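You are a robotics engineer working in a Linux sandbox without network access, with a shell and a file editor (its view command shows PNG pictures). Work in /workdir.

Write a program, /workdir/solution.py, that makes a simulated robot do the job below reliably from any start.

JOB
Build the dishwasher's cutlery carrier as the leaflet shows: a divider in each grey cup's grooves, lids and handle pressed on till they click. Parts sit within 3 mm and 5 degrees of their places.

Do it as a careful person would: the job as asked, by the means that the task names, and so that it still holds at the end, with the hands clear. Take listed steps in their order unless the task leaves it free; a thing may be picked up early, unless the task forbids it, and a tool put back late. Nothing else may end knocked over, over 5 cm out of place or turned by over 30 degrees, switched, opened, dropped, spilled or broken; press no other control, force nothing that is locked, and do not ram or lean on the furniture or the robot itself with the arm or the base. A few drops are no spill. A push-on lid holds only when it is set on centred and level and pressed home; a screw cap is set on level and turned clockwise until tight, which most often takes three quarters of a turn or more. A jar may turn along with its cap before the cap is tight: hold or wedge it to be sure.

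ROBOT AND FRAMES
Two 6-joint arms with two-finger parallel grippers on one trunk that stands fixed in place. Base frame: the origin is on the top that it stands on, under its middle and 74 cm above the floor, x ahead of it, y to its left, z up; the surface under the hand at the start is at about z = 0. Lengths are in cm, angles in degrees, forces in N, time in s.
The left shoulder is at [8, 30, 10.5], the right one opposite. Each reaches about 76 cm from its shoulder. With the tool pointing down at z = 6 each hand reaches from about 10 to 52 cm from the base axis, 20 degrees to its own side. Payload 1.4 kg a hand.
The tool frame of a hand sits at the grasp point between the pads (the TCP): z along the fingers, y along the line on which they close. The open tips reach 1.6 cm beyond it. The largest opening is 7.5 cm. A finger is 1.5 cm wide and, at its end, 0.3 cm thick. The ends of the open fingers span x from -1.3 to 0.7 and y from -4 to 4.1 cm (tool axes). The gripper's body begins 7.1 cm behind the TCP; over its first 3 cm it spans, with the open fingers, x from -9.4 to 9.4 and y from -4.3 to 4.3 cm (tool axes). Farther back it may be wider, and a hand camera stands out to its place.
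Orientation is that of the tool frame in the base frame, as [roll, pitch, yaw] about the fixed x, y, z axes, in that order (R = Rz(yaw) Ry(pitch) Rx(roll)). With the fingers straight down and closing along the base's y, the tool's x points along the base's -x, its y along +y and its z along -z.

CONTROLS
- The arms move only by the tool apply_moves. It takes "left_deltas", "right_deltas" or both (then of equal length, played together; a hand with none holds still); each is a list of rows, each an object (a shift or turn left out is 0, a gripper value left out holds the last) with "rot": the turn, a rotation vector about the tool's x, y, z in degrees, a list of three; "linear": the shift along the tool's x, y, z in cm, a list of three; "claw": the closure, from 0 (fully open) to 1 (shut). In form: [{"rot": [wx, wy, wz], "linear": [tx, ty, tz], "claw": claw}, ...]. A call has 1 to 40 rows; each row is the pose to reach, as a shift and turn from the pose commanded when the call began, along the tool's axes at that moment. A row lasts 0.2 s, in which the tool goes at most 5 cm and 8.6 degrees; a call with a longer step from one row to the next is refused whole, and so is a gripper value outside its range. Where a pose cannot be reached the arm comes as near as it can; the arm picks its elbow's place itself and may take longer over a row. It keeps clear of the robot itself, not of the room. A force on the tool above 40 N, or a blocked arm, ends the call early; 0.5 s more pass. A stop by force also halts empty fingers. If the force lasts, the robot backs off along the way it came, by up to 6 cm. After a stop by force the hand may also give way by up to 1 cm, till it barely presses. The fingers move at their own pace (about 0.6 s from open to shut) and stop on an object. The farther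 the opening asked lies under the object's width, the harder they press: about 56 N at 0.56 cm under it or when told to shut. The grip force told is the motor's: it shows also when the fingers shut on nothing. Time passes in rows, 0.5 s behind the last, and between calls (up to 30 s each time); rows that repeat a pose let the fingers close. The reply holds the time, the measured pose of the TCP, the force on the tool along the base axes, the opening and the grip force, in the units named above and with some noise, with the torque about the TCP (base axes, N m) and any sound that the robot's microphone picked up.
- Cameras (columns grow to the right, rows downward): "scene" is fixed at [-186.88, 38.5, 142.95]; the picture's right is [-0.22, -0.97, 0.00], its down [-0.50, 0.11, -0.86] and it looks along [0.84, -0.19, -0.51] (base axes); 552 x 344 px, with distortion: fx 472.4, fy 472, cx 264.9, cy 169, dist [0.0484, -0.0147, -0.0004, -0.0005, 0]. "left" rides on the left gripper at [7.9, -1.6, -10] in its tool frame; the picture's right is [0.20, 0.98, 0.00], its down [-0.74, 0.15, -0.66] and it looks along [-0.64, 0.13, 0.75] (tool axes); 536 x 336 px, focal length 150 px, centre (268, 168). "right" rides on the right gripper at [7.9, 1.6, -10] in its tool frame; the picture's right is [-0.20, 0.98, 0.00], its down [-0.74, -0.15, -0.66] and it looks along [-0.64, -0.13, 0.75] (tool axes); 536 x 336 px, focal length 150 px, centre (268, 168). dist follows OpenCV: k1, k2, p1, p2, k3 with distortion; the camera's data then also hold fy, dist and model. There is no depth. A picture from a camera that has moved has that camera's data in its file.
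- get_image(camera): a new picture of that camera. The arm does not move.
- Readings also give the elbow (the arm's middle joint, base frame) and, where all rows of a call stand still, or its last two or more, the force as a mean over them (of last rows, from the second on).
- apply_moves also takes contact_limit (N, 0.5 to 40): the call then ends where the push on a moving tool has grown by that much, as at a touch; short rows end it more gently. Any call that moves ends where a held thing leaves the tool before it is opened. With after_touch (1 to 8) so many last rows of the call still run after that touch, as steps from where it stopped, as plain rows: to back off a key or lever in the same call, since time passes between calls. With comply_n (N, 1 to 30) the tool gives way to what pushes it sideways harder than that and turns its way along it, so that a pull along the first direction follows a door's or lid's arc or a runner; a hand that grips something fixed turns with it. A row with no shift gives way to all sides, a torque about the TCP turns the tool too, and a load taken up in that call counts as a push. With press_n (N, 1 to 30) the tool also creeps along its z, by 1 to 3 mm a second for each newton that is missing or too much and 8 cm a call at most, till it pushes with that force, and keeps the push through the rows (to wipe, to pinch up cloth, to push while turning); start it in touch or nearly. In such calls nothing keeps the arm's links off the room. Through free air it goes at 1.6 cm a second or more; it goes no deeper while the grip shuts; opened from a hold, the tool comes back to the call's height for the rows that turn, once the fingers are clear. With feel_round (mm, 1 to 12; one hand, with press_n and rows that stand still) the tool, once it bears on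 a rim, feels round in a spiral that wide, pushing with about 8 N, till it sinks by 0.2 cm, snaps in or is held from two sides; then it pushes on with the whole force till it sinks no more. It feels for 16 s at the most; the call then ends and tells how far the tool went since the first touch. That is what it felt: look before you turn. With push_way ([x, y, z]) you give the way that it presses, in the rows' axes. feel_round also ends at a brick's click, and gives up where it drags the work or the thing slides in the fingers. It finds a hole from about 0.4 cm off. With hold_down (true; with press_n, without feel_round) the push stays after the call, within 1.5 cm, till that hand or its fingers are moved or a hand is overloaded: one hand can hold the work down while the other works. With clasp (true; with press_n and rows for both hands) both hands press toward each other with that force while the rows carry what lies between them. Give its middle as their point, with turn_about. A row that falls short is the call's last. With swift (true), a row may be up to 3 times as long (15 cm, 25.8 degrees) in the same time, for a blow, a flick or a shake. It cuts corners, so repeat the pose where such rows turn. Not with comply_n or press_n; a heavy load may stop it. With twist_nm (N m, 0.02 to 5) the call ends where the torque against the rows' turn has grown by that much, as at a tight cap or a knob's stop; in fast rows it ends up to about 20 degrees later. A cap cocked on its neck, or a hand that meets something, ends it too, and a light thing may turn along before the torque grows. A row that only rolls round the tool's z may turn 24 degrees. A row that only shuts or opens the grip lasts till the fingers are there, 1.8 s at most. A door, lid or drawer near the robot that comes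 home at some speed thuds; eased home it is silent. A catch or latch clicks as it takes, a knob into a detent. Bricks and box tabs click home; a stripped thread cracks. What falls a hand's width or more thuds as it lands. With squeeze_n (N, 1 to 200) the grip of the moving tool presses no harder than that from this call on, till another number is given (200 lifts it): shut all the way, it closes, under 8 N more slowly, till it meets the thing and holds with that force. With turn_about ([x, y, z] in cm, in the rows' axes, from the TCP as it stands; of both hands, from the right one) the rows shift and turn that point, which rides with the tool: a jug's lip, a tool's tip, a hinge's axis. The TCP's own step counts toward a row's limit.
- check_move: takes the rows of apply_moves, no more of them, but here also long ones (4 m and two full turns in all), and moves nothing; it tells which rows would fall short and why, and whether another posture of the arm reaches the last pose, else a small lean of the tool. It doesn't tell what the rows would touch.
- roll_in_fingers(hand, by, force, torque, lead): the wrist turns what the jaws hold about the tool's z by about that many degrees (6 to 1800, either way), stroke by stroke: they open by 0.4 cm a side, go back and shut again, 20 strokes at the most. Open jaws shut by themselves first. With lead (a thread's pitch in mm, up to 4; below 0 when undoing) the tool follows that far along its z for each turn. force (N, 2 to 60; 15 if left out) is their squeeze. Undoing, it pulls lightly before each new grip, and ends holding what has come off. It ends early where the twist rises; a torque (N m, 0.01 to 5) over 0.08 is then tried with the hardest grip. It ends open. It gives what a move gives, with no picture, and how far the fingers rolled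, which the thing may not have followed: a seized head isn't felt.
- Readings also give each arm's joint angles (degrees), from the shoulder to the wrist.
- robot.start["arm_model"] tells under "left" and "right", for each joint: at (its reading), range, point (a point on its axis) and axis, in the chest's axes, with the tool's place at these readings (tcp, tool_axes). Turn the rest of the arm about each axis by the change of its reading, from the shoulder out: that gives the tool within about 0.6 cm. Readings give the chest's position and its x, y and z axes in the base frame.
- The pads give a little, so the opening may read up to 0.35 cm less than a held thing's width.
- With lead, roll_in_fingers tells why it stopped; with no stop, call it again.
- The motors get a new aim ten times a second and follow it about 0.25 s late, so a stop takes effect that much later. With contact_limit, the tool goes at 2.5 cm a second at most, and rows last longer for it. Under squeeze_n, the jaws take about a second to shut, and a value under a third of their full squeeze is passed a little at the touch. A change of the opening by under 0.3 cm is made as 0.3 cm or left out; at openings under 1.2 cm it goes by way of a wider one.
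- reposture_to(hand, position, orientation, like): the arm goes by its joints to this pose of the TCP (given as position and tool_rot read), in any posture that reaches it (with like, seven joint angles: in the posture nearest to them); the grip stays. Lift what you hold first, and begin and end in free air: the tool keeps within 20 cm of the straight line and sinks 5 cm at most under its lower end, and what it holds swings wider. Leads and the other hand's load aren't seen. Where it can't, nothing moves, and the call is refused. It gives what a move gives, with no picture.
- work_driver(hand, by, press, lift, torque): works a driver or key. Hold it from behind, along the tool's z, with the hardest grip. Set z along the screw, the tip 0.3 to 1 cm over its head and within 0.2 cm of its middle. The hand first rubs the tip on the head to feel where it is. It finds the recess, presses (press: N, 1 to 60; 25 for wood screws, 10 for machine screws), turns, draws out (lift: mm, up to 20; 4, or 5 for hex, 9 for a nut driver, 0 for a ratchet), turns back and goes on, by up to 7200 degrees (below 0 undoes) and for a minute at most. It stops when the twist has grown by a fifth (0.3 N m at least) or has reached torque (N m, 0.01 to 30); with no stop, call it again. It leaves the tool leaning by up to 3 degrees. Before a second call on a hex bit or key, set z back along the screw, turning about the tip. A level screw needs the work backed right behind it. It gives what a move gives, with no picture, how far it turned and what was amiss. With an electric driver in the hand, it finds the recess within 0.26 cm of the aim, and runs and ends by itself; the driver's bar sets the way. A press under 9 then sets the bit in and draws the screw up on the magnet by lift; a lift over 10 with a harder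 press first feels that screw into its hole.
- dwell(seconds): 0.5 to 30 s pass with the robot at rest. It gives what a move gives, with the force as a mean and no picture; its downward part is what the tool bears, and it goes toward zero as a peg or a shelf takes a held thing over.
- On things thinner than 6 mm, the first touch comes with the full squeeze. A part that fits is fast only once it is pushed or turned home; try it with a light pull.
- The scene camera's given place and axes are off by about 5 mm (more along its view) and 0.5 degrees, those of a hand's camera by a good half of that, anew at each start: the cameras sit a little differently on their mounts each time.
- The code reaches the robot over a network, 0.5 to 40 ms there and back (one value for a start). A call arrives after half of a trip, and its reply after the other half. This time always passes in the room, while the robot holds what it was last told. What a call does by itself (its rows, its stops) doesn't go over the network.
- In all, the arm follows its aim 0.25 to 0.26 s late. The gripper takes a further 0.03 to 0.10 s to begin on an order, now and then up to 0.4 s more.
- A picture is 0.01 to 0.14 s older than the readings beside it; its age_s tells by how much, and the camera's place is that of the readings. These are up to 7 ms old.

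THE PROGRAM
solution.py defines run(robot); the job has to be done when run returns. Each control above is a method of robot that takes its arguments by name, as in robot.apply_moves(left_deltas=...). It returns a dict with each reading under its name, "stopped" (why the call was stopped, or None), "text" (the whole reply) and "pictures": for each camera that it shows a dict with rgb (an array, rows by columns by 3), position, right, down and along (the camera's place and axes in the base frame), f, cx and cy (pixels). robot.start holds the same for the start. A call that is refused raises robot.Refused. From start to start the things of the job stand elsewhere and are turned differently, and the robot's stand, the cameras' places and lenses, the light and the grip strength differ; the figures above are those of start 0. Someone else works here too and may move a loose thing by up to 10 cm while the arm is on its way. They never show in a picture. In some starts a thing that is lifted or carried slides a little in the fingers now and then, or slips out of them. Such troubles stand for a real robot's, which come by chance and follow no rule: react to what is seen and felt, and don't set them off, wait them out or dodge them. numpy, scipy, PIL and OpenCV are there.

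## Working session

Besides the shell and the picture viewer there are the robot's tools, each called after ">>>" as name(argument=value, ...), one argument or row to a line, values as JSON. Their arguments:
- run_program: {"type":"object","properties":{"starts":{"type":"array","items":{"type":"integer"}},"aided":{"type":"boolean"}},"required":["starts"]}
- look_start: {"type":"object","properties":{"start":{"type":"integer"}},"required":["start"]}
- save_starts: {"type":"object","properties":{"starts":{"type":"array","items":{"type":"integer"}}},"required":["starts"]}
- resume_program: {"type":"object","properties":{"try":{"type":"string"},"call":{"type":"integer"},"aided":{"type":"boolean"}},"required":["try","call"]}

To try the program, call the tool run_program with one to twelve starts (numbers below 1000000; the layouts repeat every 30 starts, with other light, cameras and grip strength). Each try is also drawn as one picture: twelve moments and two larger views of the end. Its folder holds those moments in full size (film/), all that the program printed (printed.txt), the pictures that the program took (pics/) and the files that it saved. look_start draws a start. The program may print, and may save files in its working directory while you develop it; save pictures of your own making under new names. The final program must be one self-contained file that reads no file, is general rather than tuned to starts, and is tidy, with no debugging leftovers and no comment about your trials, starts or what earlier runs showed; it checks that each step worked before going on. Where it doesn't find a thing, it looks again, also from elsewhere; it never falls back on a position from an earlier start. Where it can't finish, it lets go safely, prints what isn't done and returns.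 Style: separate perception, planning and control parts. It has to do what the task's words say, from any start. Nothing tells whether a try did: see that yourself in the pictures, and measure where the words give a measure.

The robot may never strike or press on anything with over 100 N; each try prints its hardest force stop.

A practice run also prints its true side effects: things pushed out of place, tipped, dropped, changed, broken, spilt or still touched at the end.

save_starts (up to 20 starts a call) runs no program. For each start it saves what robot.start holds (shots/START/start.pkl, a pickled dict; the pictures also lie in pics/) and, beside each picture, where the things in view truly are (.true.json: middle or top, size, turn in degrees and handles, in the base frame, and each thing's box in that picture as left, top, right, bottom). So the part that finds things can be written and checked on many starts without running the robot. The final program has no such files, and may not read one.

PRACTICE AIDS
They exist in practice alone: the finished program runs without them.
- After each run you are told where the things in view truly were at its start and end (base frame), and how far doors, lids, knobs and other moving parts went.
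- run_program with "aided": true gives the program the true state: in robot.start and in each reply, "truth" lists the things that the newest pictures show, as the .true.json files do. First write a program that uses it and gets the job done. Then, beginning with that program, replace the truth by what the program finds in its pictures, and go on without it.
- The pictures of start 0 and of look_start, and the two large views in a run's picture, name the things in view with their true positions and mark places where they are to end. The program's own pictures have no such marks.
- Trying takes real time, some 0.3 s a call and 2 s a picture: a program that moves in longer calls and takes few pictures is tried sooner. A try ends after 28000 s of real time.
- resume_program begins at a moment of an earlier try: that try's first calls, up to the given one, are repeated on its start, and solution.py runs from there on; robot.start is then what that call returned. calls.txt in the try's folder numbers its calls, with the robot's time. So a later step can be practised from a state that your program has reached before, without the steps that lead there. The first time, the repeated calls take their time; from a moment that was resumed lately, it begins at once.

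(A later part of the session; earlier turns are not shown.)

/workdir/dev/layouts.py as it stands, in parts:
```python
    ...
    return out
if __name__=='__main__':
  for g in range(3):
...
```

>>> run_program(
  starts=[0],
  aided=true,
)

```text
start 0: the program ran to its end; ended at 20 s after 28 calls; force stops 1, the hardest at 40 N; side effects: none; picture: runs/004_start0/film.png
truly, at the start (base frame, cm): carrier frame middle [20.3, -8.7, 1.8], turned -86.0 degrees; cutlery cup middle [7.6, 9.5, 5.0], turned -107.0 degrees; divider middle [26.8, -32.7, 5.7], turned 1.0 degrees; cutlery cup middle [35.9, 23.6, 5.0], turned 95.0 degrees; divider middle [34.6, -32.6, 5.7], turned 1.0 degrees; cutlery cup middle [17.6, 25.2, 5.0], turned 44.0 degrees; divider middle [42.4, -32.5, 5.7], turned 1.0 degrees; small-parts cup middle [38.3, 12.2, 5.0], turned 118.0 degrees; slotted lid middle [32.6, -23.2, 1.3], turned -93.0 degrees; slotted lid middle [38.0, -6.2, 1.3], turned -104.0 degrees; slotted lid middle [34.7, -15.1, 1.3], turned -92.0 degrees; mesh lid middle [35.9, 2.7, 1.3], turned -87.0 degrees; carrier handle middle [30.7, -42.8, 10.1], turned -4.0 degrees; divider stand middle [34.6, -32.6, 1.5], turned 1.0 degrees; hot handle middle [33.9, 34.0, 1.3], turned -70.0 degrees; dome nut middle [41.4, 39.0, 1.1], turned -90.0 degrees
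truly, at the end (base frame, cm): carrier frame middle [20.2, -8.3, 1.8], turned -86.0 degrees; cutlery cup middle [7.6, 9.5, 5.0], turned -107.0 degrees; divider middle [26.8, -32.7, 5.7], turned 1.0 degrees; cutlery cup middle [35.9, 23.6, 5.0], turned 95.0 degrees; divider middle [34.6, -32.6, 5.7], turned 1.0 degrees; cutlery cup middle [17.6, 25.1, 5.0], turned 44.0 degrees; divider middle [42.4, -32.5, 5.7], turned 1.0 degrees; small-parts cup middle [33.3, 9.5, 5.0], turned 102.0 degrees; slotted lid middle [32.6, -23.2, 1.3], turned -93.0 degrees; slotted lid middle [38.0, -6.2, 1.3], turned -104.0 degrees; slotted lid middle [34.7, -15.1, 1.3], turned -92.0 degrees; mesh lid middle [35.9, 2.7, 1.3], turned -87.0 degrees; carrier handle middle [30.7, -42.8, 10.1], turned -4.0 degrees; divider stand middle [34.6, -32.6, 1.5], turned 1.0 degrees; hot handle middle [33.9, 34.0, 1.3], turned -70.0 degrees; handle stand middle [30.7, -42.8, 1.7], turned -4.0 degrees
joint 4 at its end (1 is at the shoulder); short by 1.7 cm and 3.0 degrees)
right_position: [24.58, -23.52, 16.04]
right_tool_rot: [178.9, -5.6, -176.1]
right_wrist_force: [-0.7, -0.3, 1.1]
right_wrist_torque: [0.04, -0.04, -0.01]
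right_grip_width: 7.5
right_finger_force: 0.0
right_joint angles: [15.0, -2.1, 0.0, 99.8, 87.6, 87.9, 11.0]
right_elbow: [7.01, -29.71, 36.88]
left joints allow a turn about the tool's z of: [130.0, -110.0]
chest position: [-0.01, 0.01, 10.49]
chest axes: [[1.0, 0.0, 0.0], [0.0, 1.0, 0.0], [0.0, 0.0, 1.0]]
stops so far: 1, the hardest at 40 N
cmd [30. 20. 24.] keys ['stopped', 'text', 't', 'left_position', 'left_tool_rot', 'left_wrist_force', 'left_wrist_torque', 'left_grip_width', 'left_finger_force', 'left_joint angles', 'left_elbow', 'left hand out of reach, approached as far as the arm can', 'right_position', 'right_tool_rot', 'right_wrist_force', 'right_wrist_torque', 'right_grip_width', 'right_finger_force', 'right_joint angles', 'right_elbow', "left joints allow a turn about the tool's z of", 'chest position', 'chest axes', 'stops so far', 'truth', 'pictures'] []
IMG taken ['stopped', 'text', 'taken', 'truth', 'pictures']
t: 20.2
left_position: [32.41, 12.29, 9.92]
left_tool_rot: [173.2, -0.7, 147.4]
left_wrist_force: [2.4, -0.6, 0.5]
left_wrist_torque: [-0.01, 0.02, 0.0]
left_grip_width: 7.5
left_finger_force: 0.0
left_joint angles: [36.8, 21.0, 0.0, 85.9, 74.3, 96.7, 4.2]
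left_elbow: [15.21, 23.11, 35.08]
right_position: [24.58, -23.53, 16.05]
right_tool_rot: [178.9, -5.6, -176.1]
right_wrist_force: [0.7, 0.6, -0.1]
right_wrist_torque: [0.0, -0.03, 0.01]
right_grip_width: 7.5
right_finger_force: 0.1
right_joint angles: [14.9, -2.1, 0.0, 99.8, 87.6, 87.9, 11.0]
right_elbow: [7.01, -29.71, 36.88]
left joints allow a turn about the tool's z of: [120.0, -120.0]
chest position: [-0.01, 0.01, 10.49]
chest axes: [[1.0, 0.0, 0.0], [0.0, 1.0, 0.0], [0.0, 0.0, 1.0]]
stops so far: 1, the hardest at 40 N
cmd [20. 18. 24.] keys ['stopped', 'text', 't', 'left_position', 'left_tool_rot', 'left_wrist_force', 'left_wrist_torque', 'left_grip_width', 'left_finger_force', 'left_joint angles', 'left_elbow', 'right_position', 'right_tool_rot', 'right_wrist_force', 'right_wrist_torque', 'right_grip_width', 'right_finger_force', 'right_joint angles', 'right_elbow', "left joints allow a turn about the tool's z of", 'chest position', 'chest axes', 'stops so far', 'truth', 'pictures'] []
IMG taken ['stopped', 'text', 'taken', 'truth', 'pictures']
```

```bash
cd /workdir; ls -R runs/004_start0 | head -80; cat runs/004_start0/calls.txt; grep -v -E "^(chest|IMG|left_wrist|right_wrist|left_finger|right_finger|left_elbow|right_elbow|left_grip|right_grip)" runs/004_start0/printed.txt | cut -c1-220 | head -120
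```

```text
runs/004_start0:
calls.txt
film
film.png
log.pkl
pics
printed.txt
solution.py

runs/004_start0/film:
00_0s.png
01_0s.png
02_5s.png
03_5s.png
04_5s.png
05_11s.png
06_11s.png
07_17s.png
08_17s.png
09_17s.png
10_20s.png
11_20s.png

runs/004_start0/pics:
000_left.json
000_left.png
000_right.json
000_right.png
000_scene.json
000_scene.png
002_left.json
002_left.png
004_right.json
004_right.png
006_right.json
006_right.png
009_right.json
009_right.png
011_right.json
011_right.png
013_right.json
013_right.png
015_right.json
015_right.png
018_right.json
018_right.png
020_right.json
020_right.png
022_right.json
022_right.png
024_right.json
024_right.png
027_left.json
027_left.png
029_left.json
029_left.png
031_left.json
031_left.png
1 0.9 s apply_moves
2 0.9 s get_image
3 1.8 s apply_moves
4 1.8 s get_image
5 3.8 s apply_moves
6 3.8 s get_image
7 5.1 s apply_moves
8 5.1 s get_image
9 6.0 s apply_moves
10 6.0 s get_image
11 7.5 s apply_moves
12 7.5 s get_image
13 9.4 s apply_moves
14 9.4 s get_image
15 10.8 s apply_moves
16 10.8 s get_image
17 12.7 s apply_moves
18 12.7 s get_image
19 14.6 s apply_moves
20 14.6 s get_image
21 15.3 s apply_moves
22 15.3 s get_image
23 17.4 s apply_moves
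24 17.4 s get_image
25 18.7 s apply_moves
26 18.7 s get_image
27 20.2 s apply_moves
28 20.2 s get_image
/workdir/runs/004_start0 3.13.15 (main, Aug  5 2026, 12:25:43) [GCC 15.3.0] 2 True
t: 0.9
left_position: [39.78, 29.7, 15.02]
left_tool_rot: [-179.7, -0.4, -180.0]
left_joint angles: [0.3, 26.0, 0.0, 66.9, 87.5, 89.7, 0.4]
left hand out of reach, approached as far as the arm can: row 2 (row 2: joint 4 at its end (1 is at the shoulder); short by 2.6 cm and 0.0 degrees)
right_position: [39.76, -29.6, 12.0]
right_tool_rot: [179.6, -1.0, -180.0]
right_joint angles: [0.4, 25.7, 0.0, 74.3, 81.1, 89.6, 0.4]
left joints allow a turn about the tool's z of: [120.0, -120.0]
cmd [39.8 29.6 25. ] keys ['stopped', 'text', 't', 'left_position', 'left_tool_rot', 'left_wrist_force', 'left_wrist_torque', 'left_grip_width', 'left_finger_force', 'left_joint angles', 'left_elbow', 'left hand out of r
t: 1.8
left_position: [39.76, 29.66, 15.0]
left_tool_rot: [-179.6, -0.5, -180.0]
left_joint angles: [0.3, 26.0, 0.0, 66.9, 87.6, 89.6, 0.3]
right_position: [39.71, -29.63, 15.0]
right_tool_rot: [179.6, -0.4, -180.0]
right_joint angles: [0.4, 25.8, 0.0, 67.2, 87.4, 89.6, 0.4]
right hand out of reach, approached as far as the arm can: row 2 (row 2: joint 4 at its end (1 is at the shoulder); short by 2.3 cm and 0.0 degrees)
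right joints allow a turn about the tool's z of: [120.0, -120.0]
cmd [ 39.8 -29.6  28. ] keys ['stopped', 'text', 't', 'left_position', 'left_tool_rot', 'left_wrist_force', 'left_wrist_torque', 'left_grip_width', 'left_finger_force', 'left_joint angles', 'left_elbow', 'right_position'
t: 3.8
left_position: [39.76, 29.66, 15.0]
left_tool_rot: [-179.6, -0.5, -180.0]
left_joint angles: [0.3, 26.0, 0.0, 66.9, 87.6, 89.6, 0.3]
right_position: [39.69, -10.36, 15.39]
right_tool_rot: [179.0, 9.6, -160.0]
right_joint angles: [29.5, 29.0, 0.0, 60.5, 80.8, 90.6, 9.3]
right joints allow a turn about the tool's z of: [110.0, -130.0]
cmd [ 40. -10.  28.] keys ['stopped', 'text', 't', 'left_position', 'left_tool_rot', 'left_wrist_force', 'left_wrist_torque', 'left_grip_width', 'left_finger_force', 'left_joint angles', 'left_elbow', 'right_position', '
t: 5.1
left_position: [39.76, 29.66, 15.0]
left_tool_rot: [-179.6, -0.5, -180.0]
left_joint angles: [0.3, 26.0, 0.0, 66.9, 87.6, 89.6, 0.3]
right_position: [47.47, -8.17, 11.26]
right_tool_rot: [179.6, 14.2, -169.8]
right_joint angles: [27.6, 45.9, 0.0, 42.3, 78.1, 93.9, 16.9]
right joints allow a turn about the tool's z of: [100.0, -140.0]
cmd [48. -8. 24.] keys ['stopped', 'text', 't', 'left_position', 'left_tool_rot', 'left_wrist_force', 'left_wrist_torque', 'left_grip_width', 'left_finger_force', 'left_joint angles', 'left_elbow', 'right_position', 'rig
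t: 6.0
left_position: [39.75, 29.66, 15.0]
left_tool_rot: [-179.6, -0.5, -180.0]
left_joint angles: [0.3, 26.0, 0.0, 66.9, 87.6, 89.6, 0.3]
right_position: [48.75, -5.07, 10.58]
right_tool_rot: [179.2, 15.2, -170.1]
right_joint angles: [30.0, 59.7, 0.0, 17.9, 87.9, 94.4, 19.4]
right hand out of reach, approached as far as the arm can: row 2 (row 2: joint 4 at its end (1 is at the shoulder); short by 1.1 cm and 0.0 degrees)
right joints allow a turn about the tool's z of: [100.0, -10.0]
cmd [50. -2. 22.] keys ['stopped', 'text', 't', 'left_position', 'left_tool_rot', 'left_wrist_force', 'left_wrist_torque', 'left_grip_width', 'left_finger_force', 'left_joint angles', 'left_elbow', 'right_position', 'rig
t: 7.5
left_position: [39.75, 29.66, 15.0]
left_tool_rot: [-179.6, -0.5, -180.0]
left_joint angles: [0.3, 26.0, 0.0, 66.9, 87.6, 89.6, 0.3]
right_position: [48.54, -16.9, 9.74]
right_tool_rot: [179.9, 14.0, -170.3]
right_joint angles: [17.0, 37.0, 0.0, 61.0, 68.1, 91.6, 7.1]
right joints allow a turn about the tool's z of: [110.0, -130.0]
cmd [ 50. -14.  22.] keys ['stopped', 'text', 't', 'left_position', 'left_tool_rot', 'left_wrist_force', 'left_wrist_torque', 'left_grip_width', 'left_finger_force', 'left_joint angles', 'left_elbow', 'right_position', '
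t: 9.4
left_position: [39.75, 29.66, 15.0]
left_tool_rot: [-179.6, -0.5, -180.0]
left_joint angles: [0.3, 26.0, 0.0, 66.9, 87.6, 89.6, 0.3]
right_position: [28.72, -13.14, 13.04]
right_tool_rot: [179.4, -9.8, -159.7]
right_joint angles: [33.0, 20.4, 0.0, 81.7, 87.4, 87.2, 12.6]
right joints allow a turn about the tool's z of: [110.0, -140.0]
cmd [ 30. -10.  25.] keys ['stopped', 'text', 't', 'left_position', 'left_tool_rot', 'left_wrist_force', 'left_wrist_torque', 'left_grip_width', 'left_finger_force', 'left_joint angles', 'left_elbow', 'right_position', '
t: 10.8
left_position: [39.75, 29.66, 15.0]
left_tool_rot: [-179.6, -0.5, -180.0]
left_joint angles: [0.3, 26.0, 0.0, 66.9, 87.6, 89.6, 0.3]
right_position: [20.69, -12.94, 8.15]
right_tool_rot: [179.3, -20.2, -140.1]
right_joint angles: [46.1, 18.6, 0.0, 99.8, 81.7, 87.2, 5.8]
right joints allow a turn about the tool's z of: [110.0, -130.0]
cmd [ 22. -10.  20.] keys ['stopped', 'text', 't', 'left_position', 'left_tool_rot', 'left_wrist_force', 'left_wrist_torque', 'left_grip_width', 'left_finger_force', 'left_joint angles', 'left_elbow', 'right_position', '
t: 12.7
left_position: [39.75, 29.67, 15.0]
left_tool_rot: [-179.6, -0.5, -180.0]
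left_joint angles: [0.3, 26.0, 0.0, 66.9, 87.6, 89.6, 0.3]
right_position: [19.6, -13.25, 2.64]
right_tool_rot: [178.8, -24.2, -175.6]
right_joint angles: [35.2, 19.0, 0.0, 114.6, 66.9, 76.8, 28.7]
right joints allow a turn about the tool's z of: [90.0, -150.0]
stops so far: 1, the hardest at 40 N
stopped in row 6 (right hand): the force on the tool passed its limit at 40 N (the readings are from after the stop); the commanded pose is now the measured one
cmd [ 22. -10.  12.] keys ['stopped', 'text', 't', 'left_position', 'left_tool_rot', 'left_wrist_force', 'left_wrist_torque', 'left_grip_width', 'left_finger_force', 'left_joint angles', 'left_elbow', 'right_position', '
t: 14.6
left_position: [39.76, 29.65, 15.0]
left_tool_rot: [-179.6, -0.5, -180.0]
left_joint angles: [0.4, 26.0, 0.0, 66.8, 87.6, 89.6, 0.3]
right_position: [24.02, -21.96, 16.04]
right_tool_rot: [179.0, -5.8, -176.0]
right_joint angles: [18.7, -2.1, 0.0, 99.9, 87.5, 87.5, 14.7]
right hand out of reach, approached as far as the arm can: row 7 (row 7: joint 4 at its end (1 is at the shoulder); short by 2.4 cm and 2.0 degrees)
right joints allow a turn about the tool's z of: [30.0, -70.0]
stops so far: 1, the hardest at 40 N
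cmd [ 25. -20.  28.] keys ['stopped', 'text', 't', 'left_position', 'left_tool_rot', 'left_wrist_force', 'left_wrist_torque', 'left_grip_width', 'left_finger_force', 'left_joint angles', 'left_elbow', 'right_position', '
t: 15.3
left_position: [39.76, 29.65, 15.0]
left_tool_rot: [-179.6, -0.5, -180.0]
left_joint angles: [0.4, 26.0, 0.0, 66.8, 87.6, 89.6, 0.3]
right_position: [24.58, -23.53, 16.03]
right_tool_rot: [178.9, -5.6, -176.1]
right_joint angles: [14.9, -2.1, 0.0, 99.9, 87.6, 87.9, 11.0]
right hand out of reach, approached as far as the arm can: row 1 (row 1: joint 4 at its end (1 is at the shoulder); short by 0.9 cm and 0.0 degrees)
right joints allow a turn about the tool's z of: [30.0, -60.0]
stops so far: 1, the hardest at 40 N
cmd [ 28. -35.  32.] keys ['stopped', 'text', 't', 'left_position', 'left_tool_rot', 'left_wrist_force', 'left_wrist_torque', 'left_grip_width', 'left_finger_force', 'left_joint angles', 'left_elbow', 'right_position', '
t: 17.4
left_position: [50.08, 12.19, 12.25]
left_tool_rot: [-179.2, 14.5, 170.2]
left_joint angles: [21.7, 50.0, 0.0, 32.5, 83.1, 92.2, 11.6]
right_position: [24.58, -23.52, 16.04]
right_tool_rot: [178.9, -5.6, -176.1]
right_joint angles: [15.0, -2.1, 0.0, 99.9, 87.5, 87.9, 11.0]
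left joints allow a turn about the tool's z of: [130.0, -110.0]
stops so far: 1, the hardest at 40 N
cmd [50. 12. 22.] keys ['stopped', 'text', 't', 'left_position', 'left_tool_rot', 'left_wrist_force', 'left_wrist_torque', 'left_grip_width', 'left_finger_force', 'left_joint angles', 'left_elbow', 'right_position', 'rig
t: 18.7
```

View /workdir/runs/004_start0/film.png

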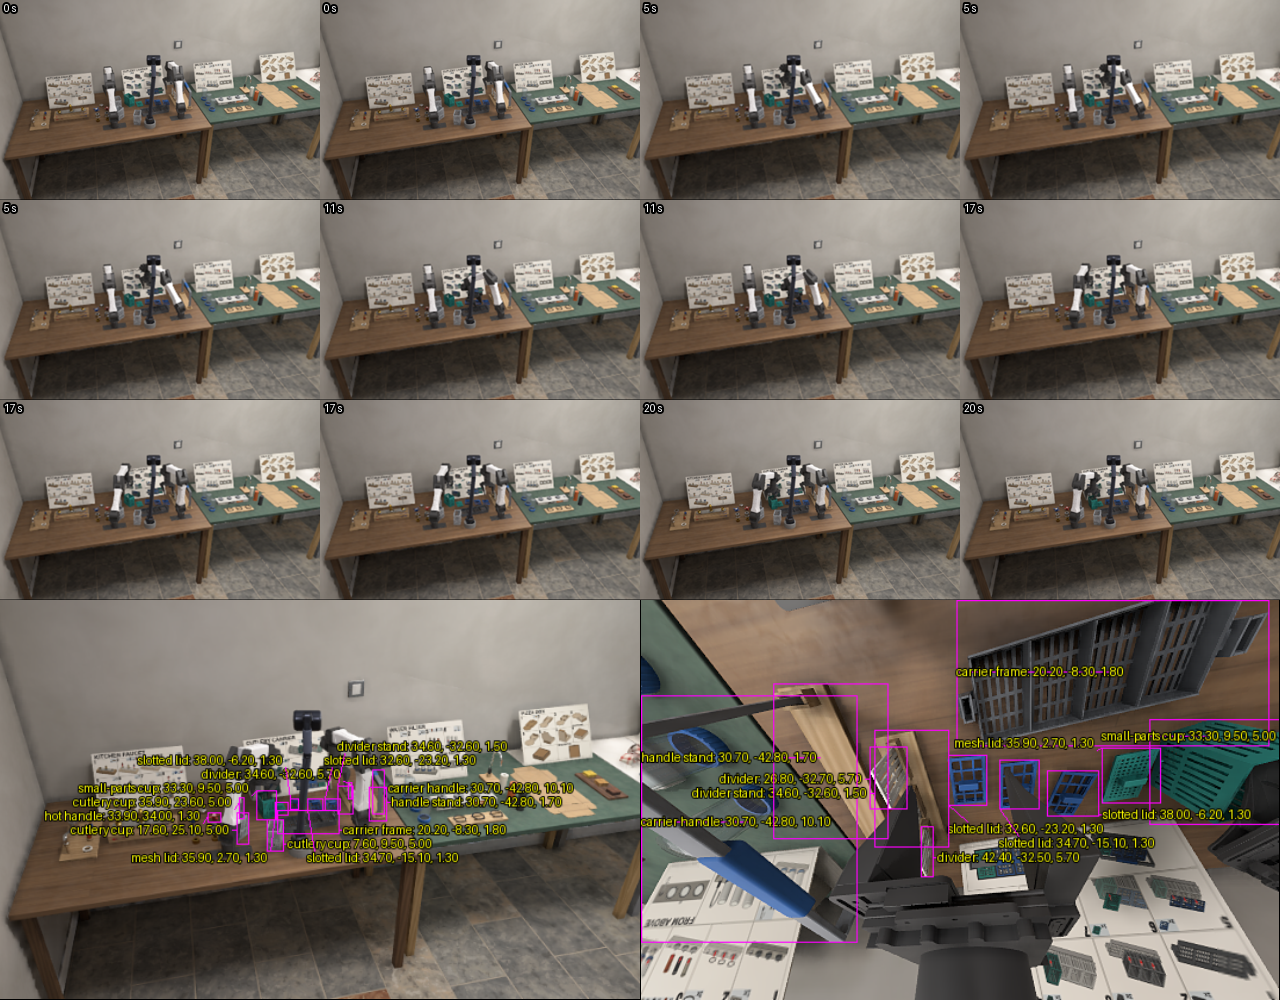

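```bash
cd /workdir; cat > dev/mont.py <<'EOF'
import cv2, numpy as np, sys
def mont(files,out,cols=2,scale=1.5,rot=True,labels=None):
    ims=[]
    for i,f in enumerate(files):
        im=cv2.imread(f) if isinstance(f,str) else f
        if rot: im=im[::-1,::-1]
        im=cv2.resize(np.ascontiguousarray(im),None,fx=scale,fy=scale,interpolation=cv2.INTER_CUBIC)
        lab=labels[i] if labels else (f.split('/')[-1] if isinstance(f,str) else str(i))
        cv2.putText(im,lab,(5,18),0,0.55,(0,255,255),2)
        ims.append(im)
    H=max(i.shape[0] for i in ims);W=max(i.shape[1] for i in ims)
    ims=[cv2.copyMakeBorder(i,0,H-i.shape[0],0,W-i.shape[1],0) for i in ims]
    while len(ims)%cols: ims.append(np.zeros_like(ims[0]))
    cv2.imwrite(out,np.vstack([np.hstack(ims[i:i+cols]) for i in range(0,len(ims),cols)]))
if __name__=='__main__':
    mont(sys.argv[4:],sys.argv[1],int(sys.argv[2]),float(sys.argv[3]))
EOF
cd runs/004_start0/pics; python3 ../../../dev/mont.py /workdir/dev/m.png 2 1.8 006_right.png 009_right.png 011_right.png 013_right.png 027_left.png 015_right.png
```

```text
(no output)
```

View /workdir/dev/m.png

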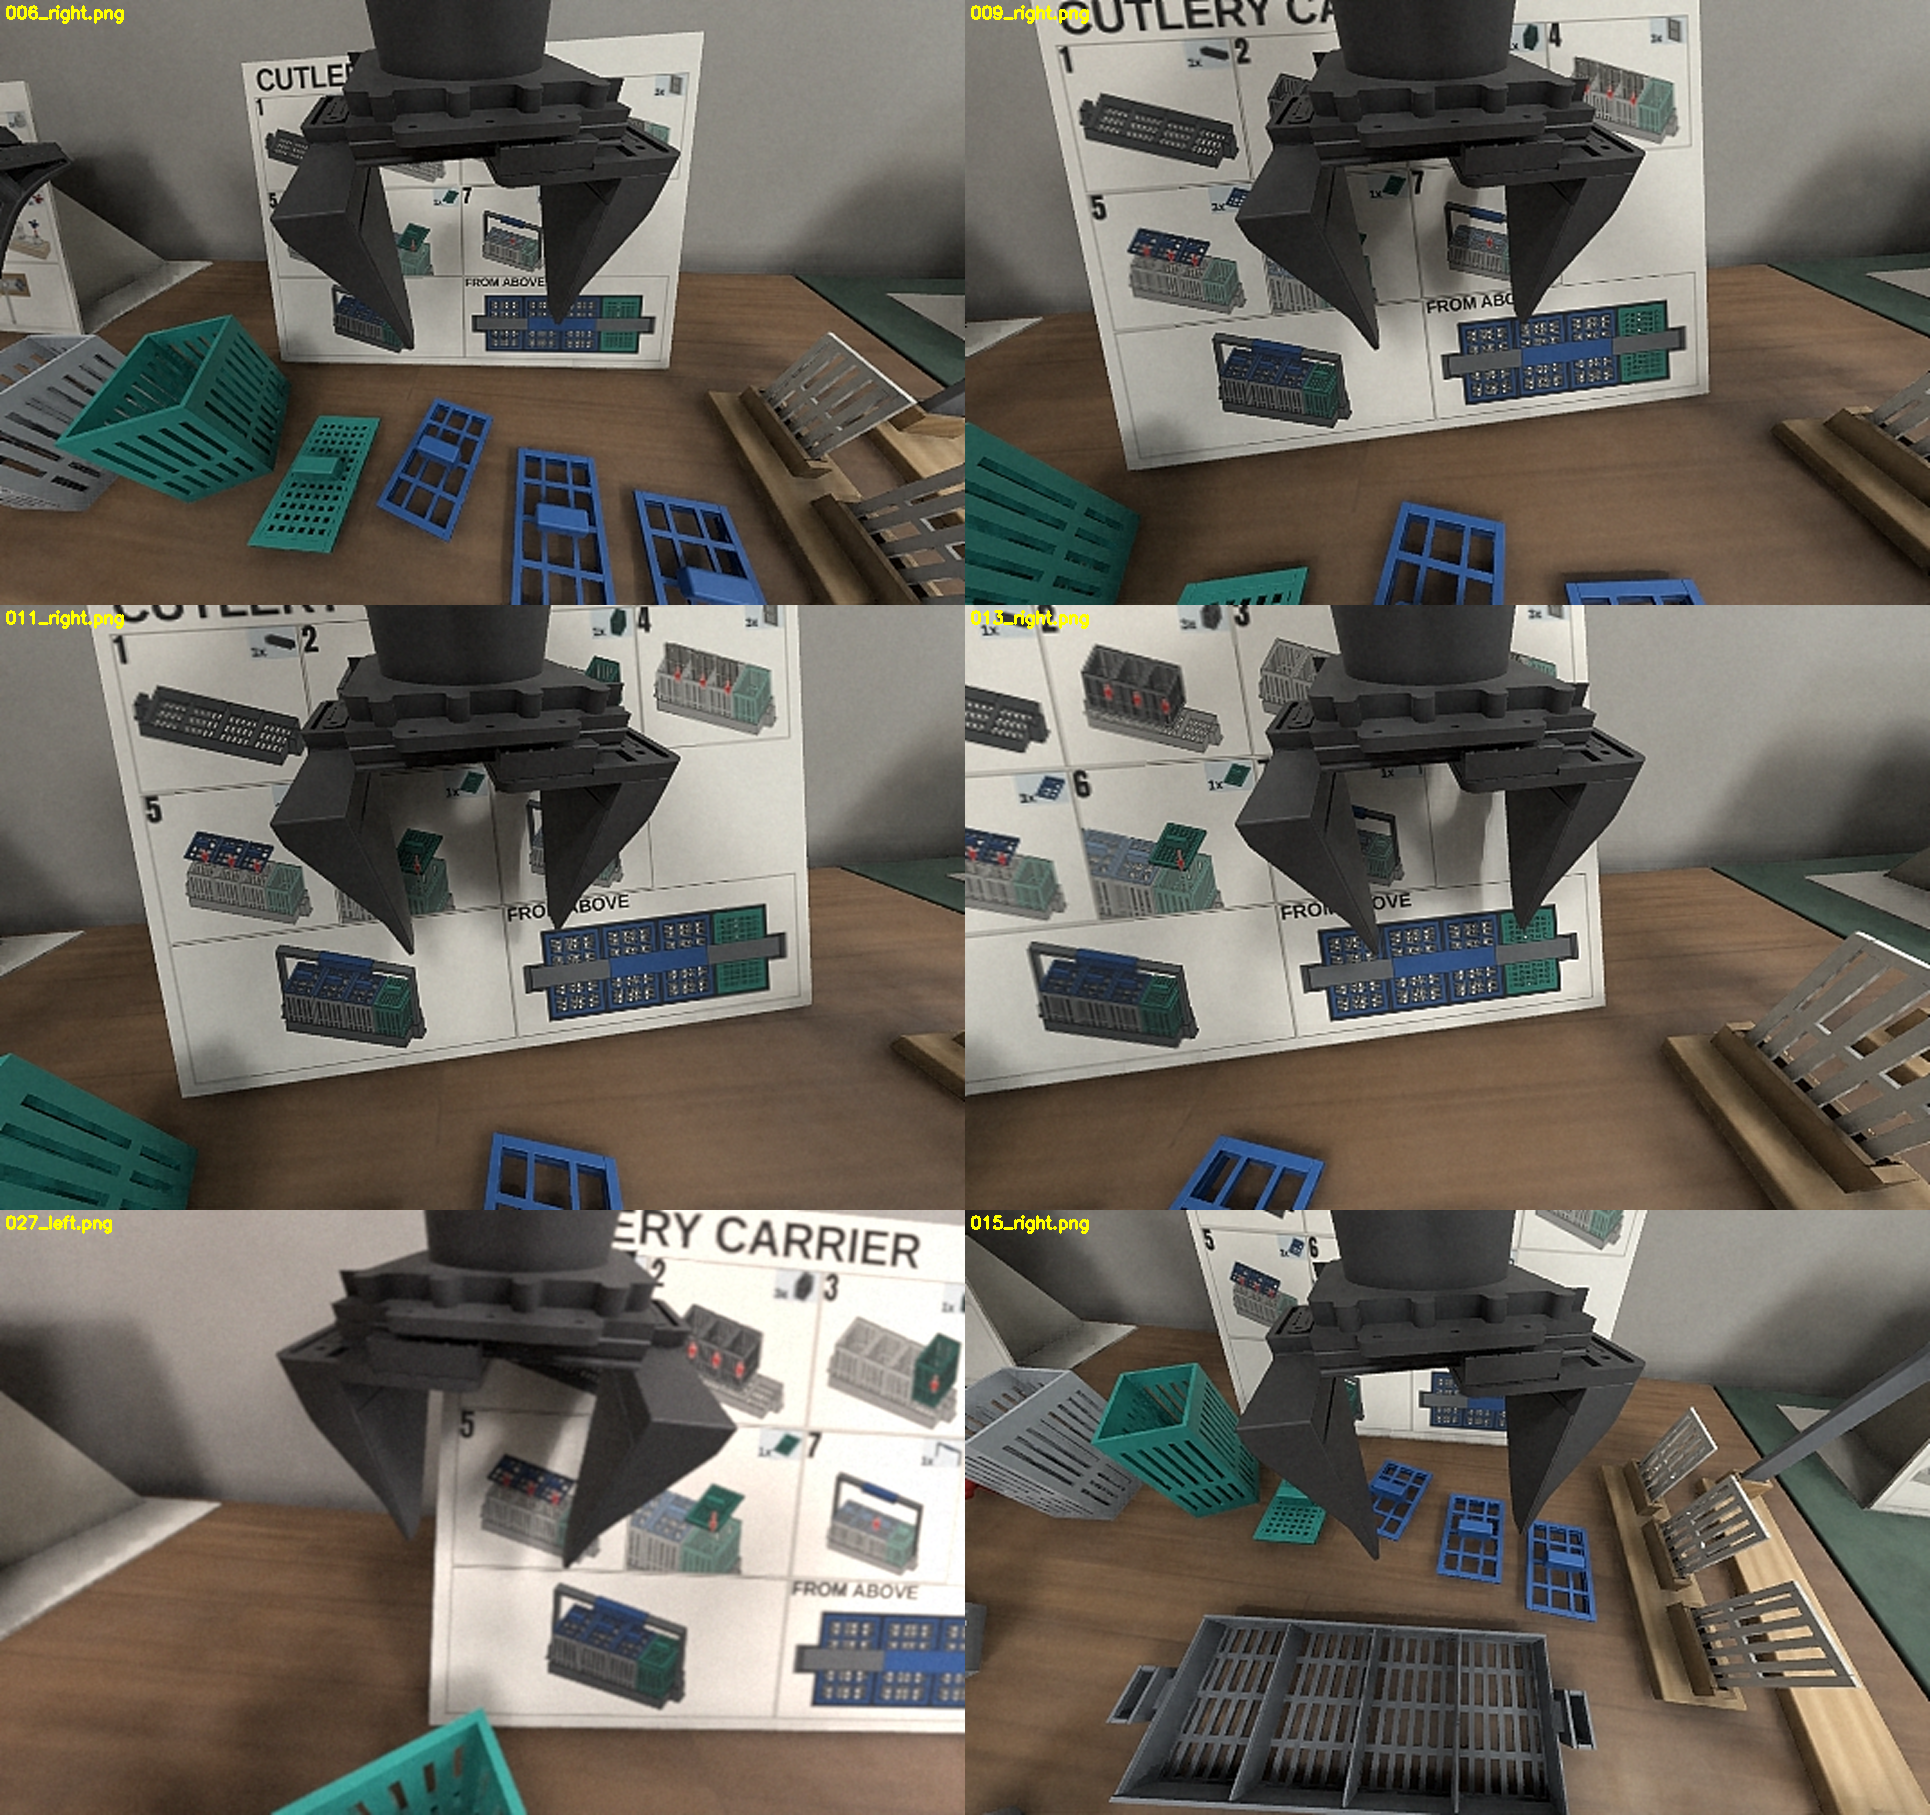

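```bash
cd /workdir/runs/004_start0/pics; python3 ../../../dev/mont.py /workdir/dev/m.png 2 1.8 018_right.png 020_right.png 022_right.png 024_right.png 029_left.png 031_left.png; cd /workdir; python3 -c "
import pickle
L=pickle.load(open('runs/004_start0/log.pkl','rb'))
print(L[-1]['truth'])
print({k:v for k,v in L[-2].items() if k not in('text','truth')})
print(L[-1]['taken'], L[-1]['text'])
"
```

```text
[{'name': 'carrier frame', 'centre': [20.2, -8.3, 1.8], 'size': [29.6, 9.7, 3.6], 'yaw': -86.0, 'tilt': 0, 'foot_top_z': [0.0, 3.6]}, {'name': 'cutlery cup', 'centre': [7.6, 9.5, 5.0], 'size': [5.8, 9.0, 10.0], 'yaw': -107.0, 'tilt': 0, 'foot_top_z': [0.0, 10.0]}, {'name': 'divider', 'centre': [26.8, -32.7, 5.7], 'size': [5.1, 0.3, 8.9], 'yaw': 1.0, 'tilt': 0, 'foot_top_z': [1.2, 10.1]}, {'name': 'cutlery cup', 'centre': [35.9, 23.6, 5.0], 'size': [5.8, 9.0, 10.0], 'yaw': 95.0, 'tilt': 0, 'foot_top_z': [0.0, 10.0]}, {'name': 'divider', 'centre': [34.6, -32.6, 5.7], 'size': [5.1, 0.3, 8.9], 'yaw': 1.0, 'tilt': 0, 'foot_top_z': [1.2, 10.1]}, {'name': 'cutlery cup', 'centre': [17.6, 25.1, 5.0], 'size': [5.8, 9.0, 10.0], 'yaw': 44.0, 'tilt': 0, 'foot_top_z': [0.0, 10.0]}, {'name': 'divider', 'centre': [42.4, -32.5, 5.7], 'size': [5.1, 0.3, 8.9], 'yaw': 1.0, 'tilt': 0, 'foot_top_z': [1.2, 10.1]}, {'name': 'small-parts cup', 'centre': [33.3, 9.5, 5.0], 'size': [5.8, 9.0, 10.0], 'yaw': 102.0, 'tilt': 0, 'foot_top_z': [0.0, 10.0]}, {'name': 'slotted lid', 'centre': [32.6, -23.2, 1.3], 'size': [5.8, 9.0, 2.6], 'yaw': -93.0, 'tilt': 0, 'foot_top_z': [0.0, 2.6]}, {'name': 'slotted lid', 'centre': [38.0, -6.2, 1.3], 'size': [5.8, 9.0, 2.6], 'yaw': -104.0, 'tilt': 0, 'foot_top_z': [0.0, 2.6]}, {'name': 'slotted lid', 'centre': [34.7, -15.1, 1.3], 'size': [5.8, 9.0, 2.6], 'yaw': -92.0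, 'tilt': 0, 'foot_top_z': [0.0, 2.6]}, {'name': 'mesh lid', 'centre': [35.9, 2.7, 1.3], 'size': [5.8, 9.0, 2.6], 'yaw': -87.0, 'tilt': 0, 'foot_top_z': [0.0, 2.6]}, {'name': 'carrier handle', 'centre': [30.7, -42.8, 10.1], 'size': [28.1, 2.4, 17.8], 'yaw': -4.0, 'tilt': 0, 'foot_top_z': [1.2, 19.0]}, {'name': 'divider stand', 'centre': [34.6, -32.6, 1.5], 'size': [23.0, 6.0, 3.0], 'yaw': 1.0, 'tilt': 0, 'foot_top_z': [0.0, 3.0]}, {'name': 'hot handle', 'centre': [33.9, 34.0, 1.3], 'size': [6.0, 6.0, 2.6], 'yaw': -70.0, 'tilt': 0, 'foot_top_z': [0.0, 2.6]}, {'name': 'handle stand', 'centre': [30.7, -42.8, 1.7], 'size': [30.0, 6.0, 3.4], 'yaw': -4.0, 'tilt': 0, 'foot_top_z': [0.0, 3.4]}]
{'stopped': None, 't': 20.2, 'left_position': [32.41, 12.29, 9.92], 'left_tool_rot': [173.2, -0.7, 147.4], 'left_wrist_force': [2.4, -0.6, 0.5], 'left_wrist_torque': [-0.01, 0.02, 0.0], 'left_grip_width': 7.5, 'left_finger_force': 0.0, 'left_joint angles': [36.8, 21.0, 0.0, 85.9, 74.3, 96.7, 4.2], 'left_elbow': [15.21, 23.11, 35.08], 'right_position': [24.58, -23.53, 16.05], 'right_tool_rot': [178.9, -5.6, -176.1], 'right_wrist_force': [0.7, 0.6, -0.1], 'right_wrist_torque': [0.0, -0.03, 0.01], 'right_grip_width': 7.5, 'right_finger_force': 0.1, 'right_joint angles': [14.9, -2.1, 0.0, 99.8, 87.6, 87.9, 11.0], 'right_elbow': [7.01, -29.71, 36.88], "left joints allow a turn about the tool's z of": [120.0, -120.0], 'chest position': [-0.01, 0.01, 10.49], 'chest axes': [[1.0, 0.0, 0.0], [0.0, 1.0, 0.0], [0.0, 0.0, 1.0]], 'stops so far': '1, the hardest at 40 N', 'pictures': {}}
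 taken
```

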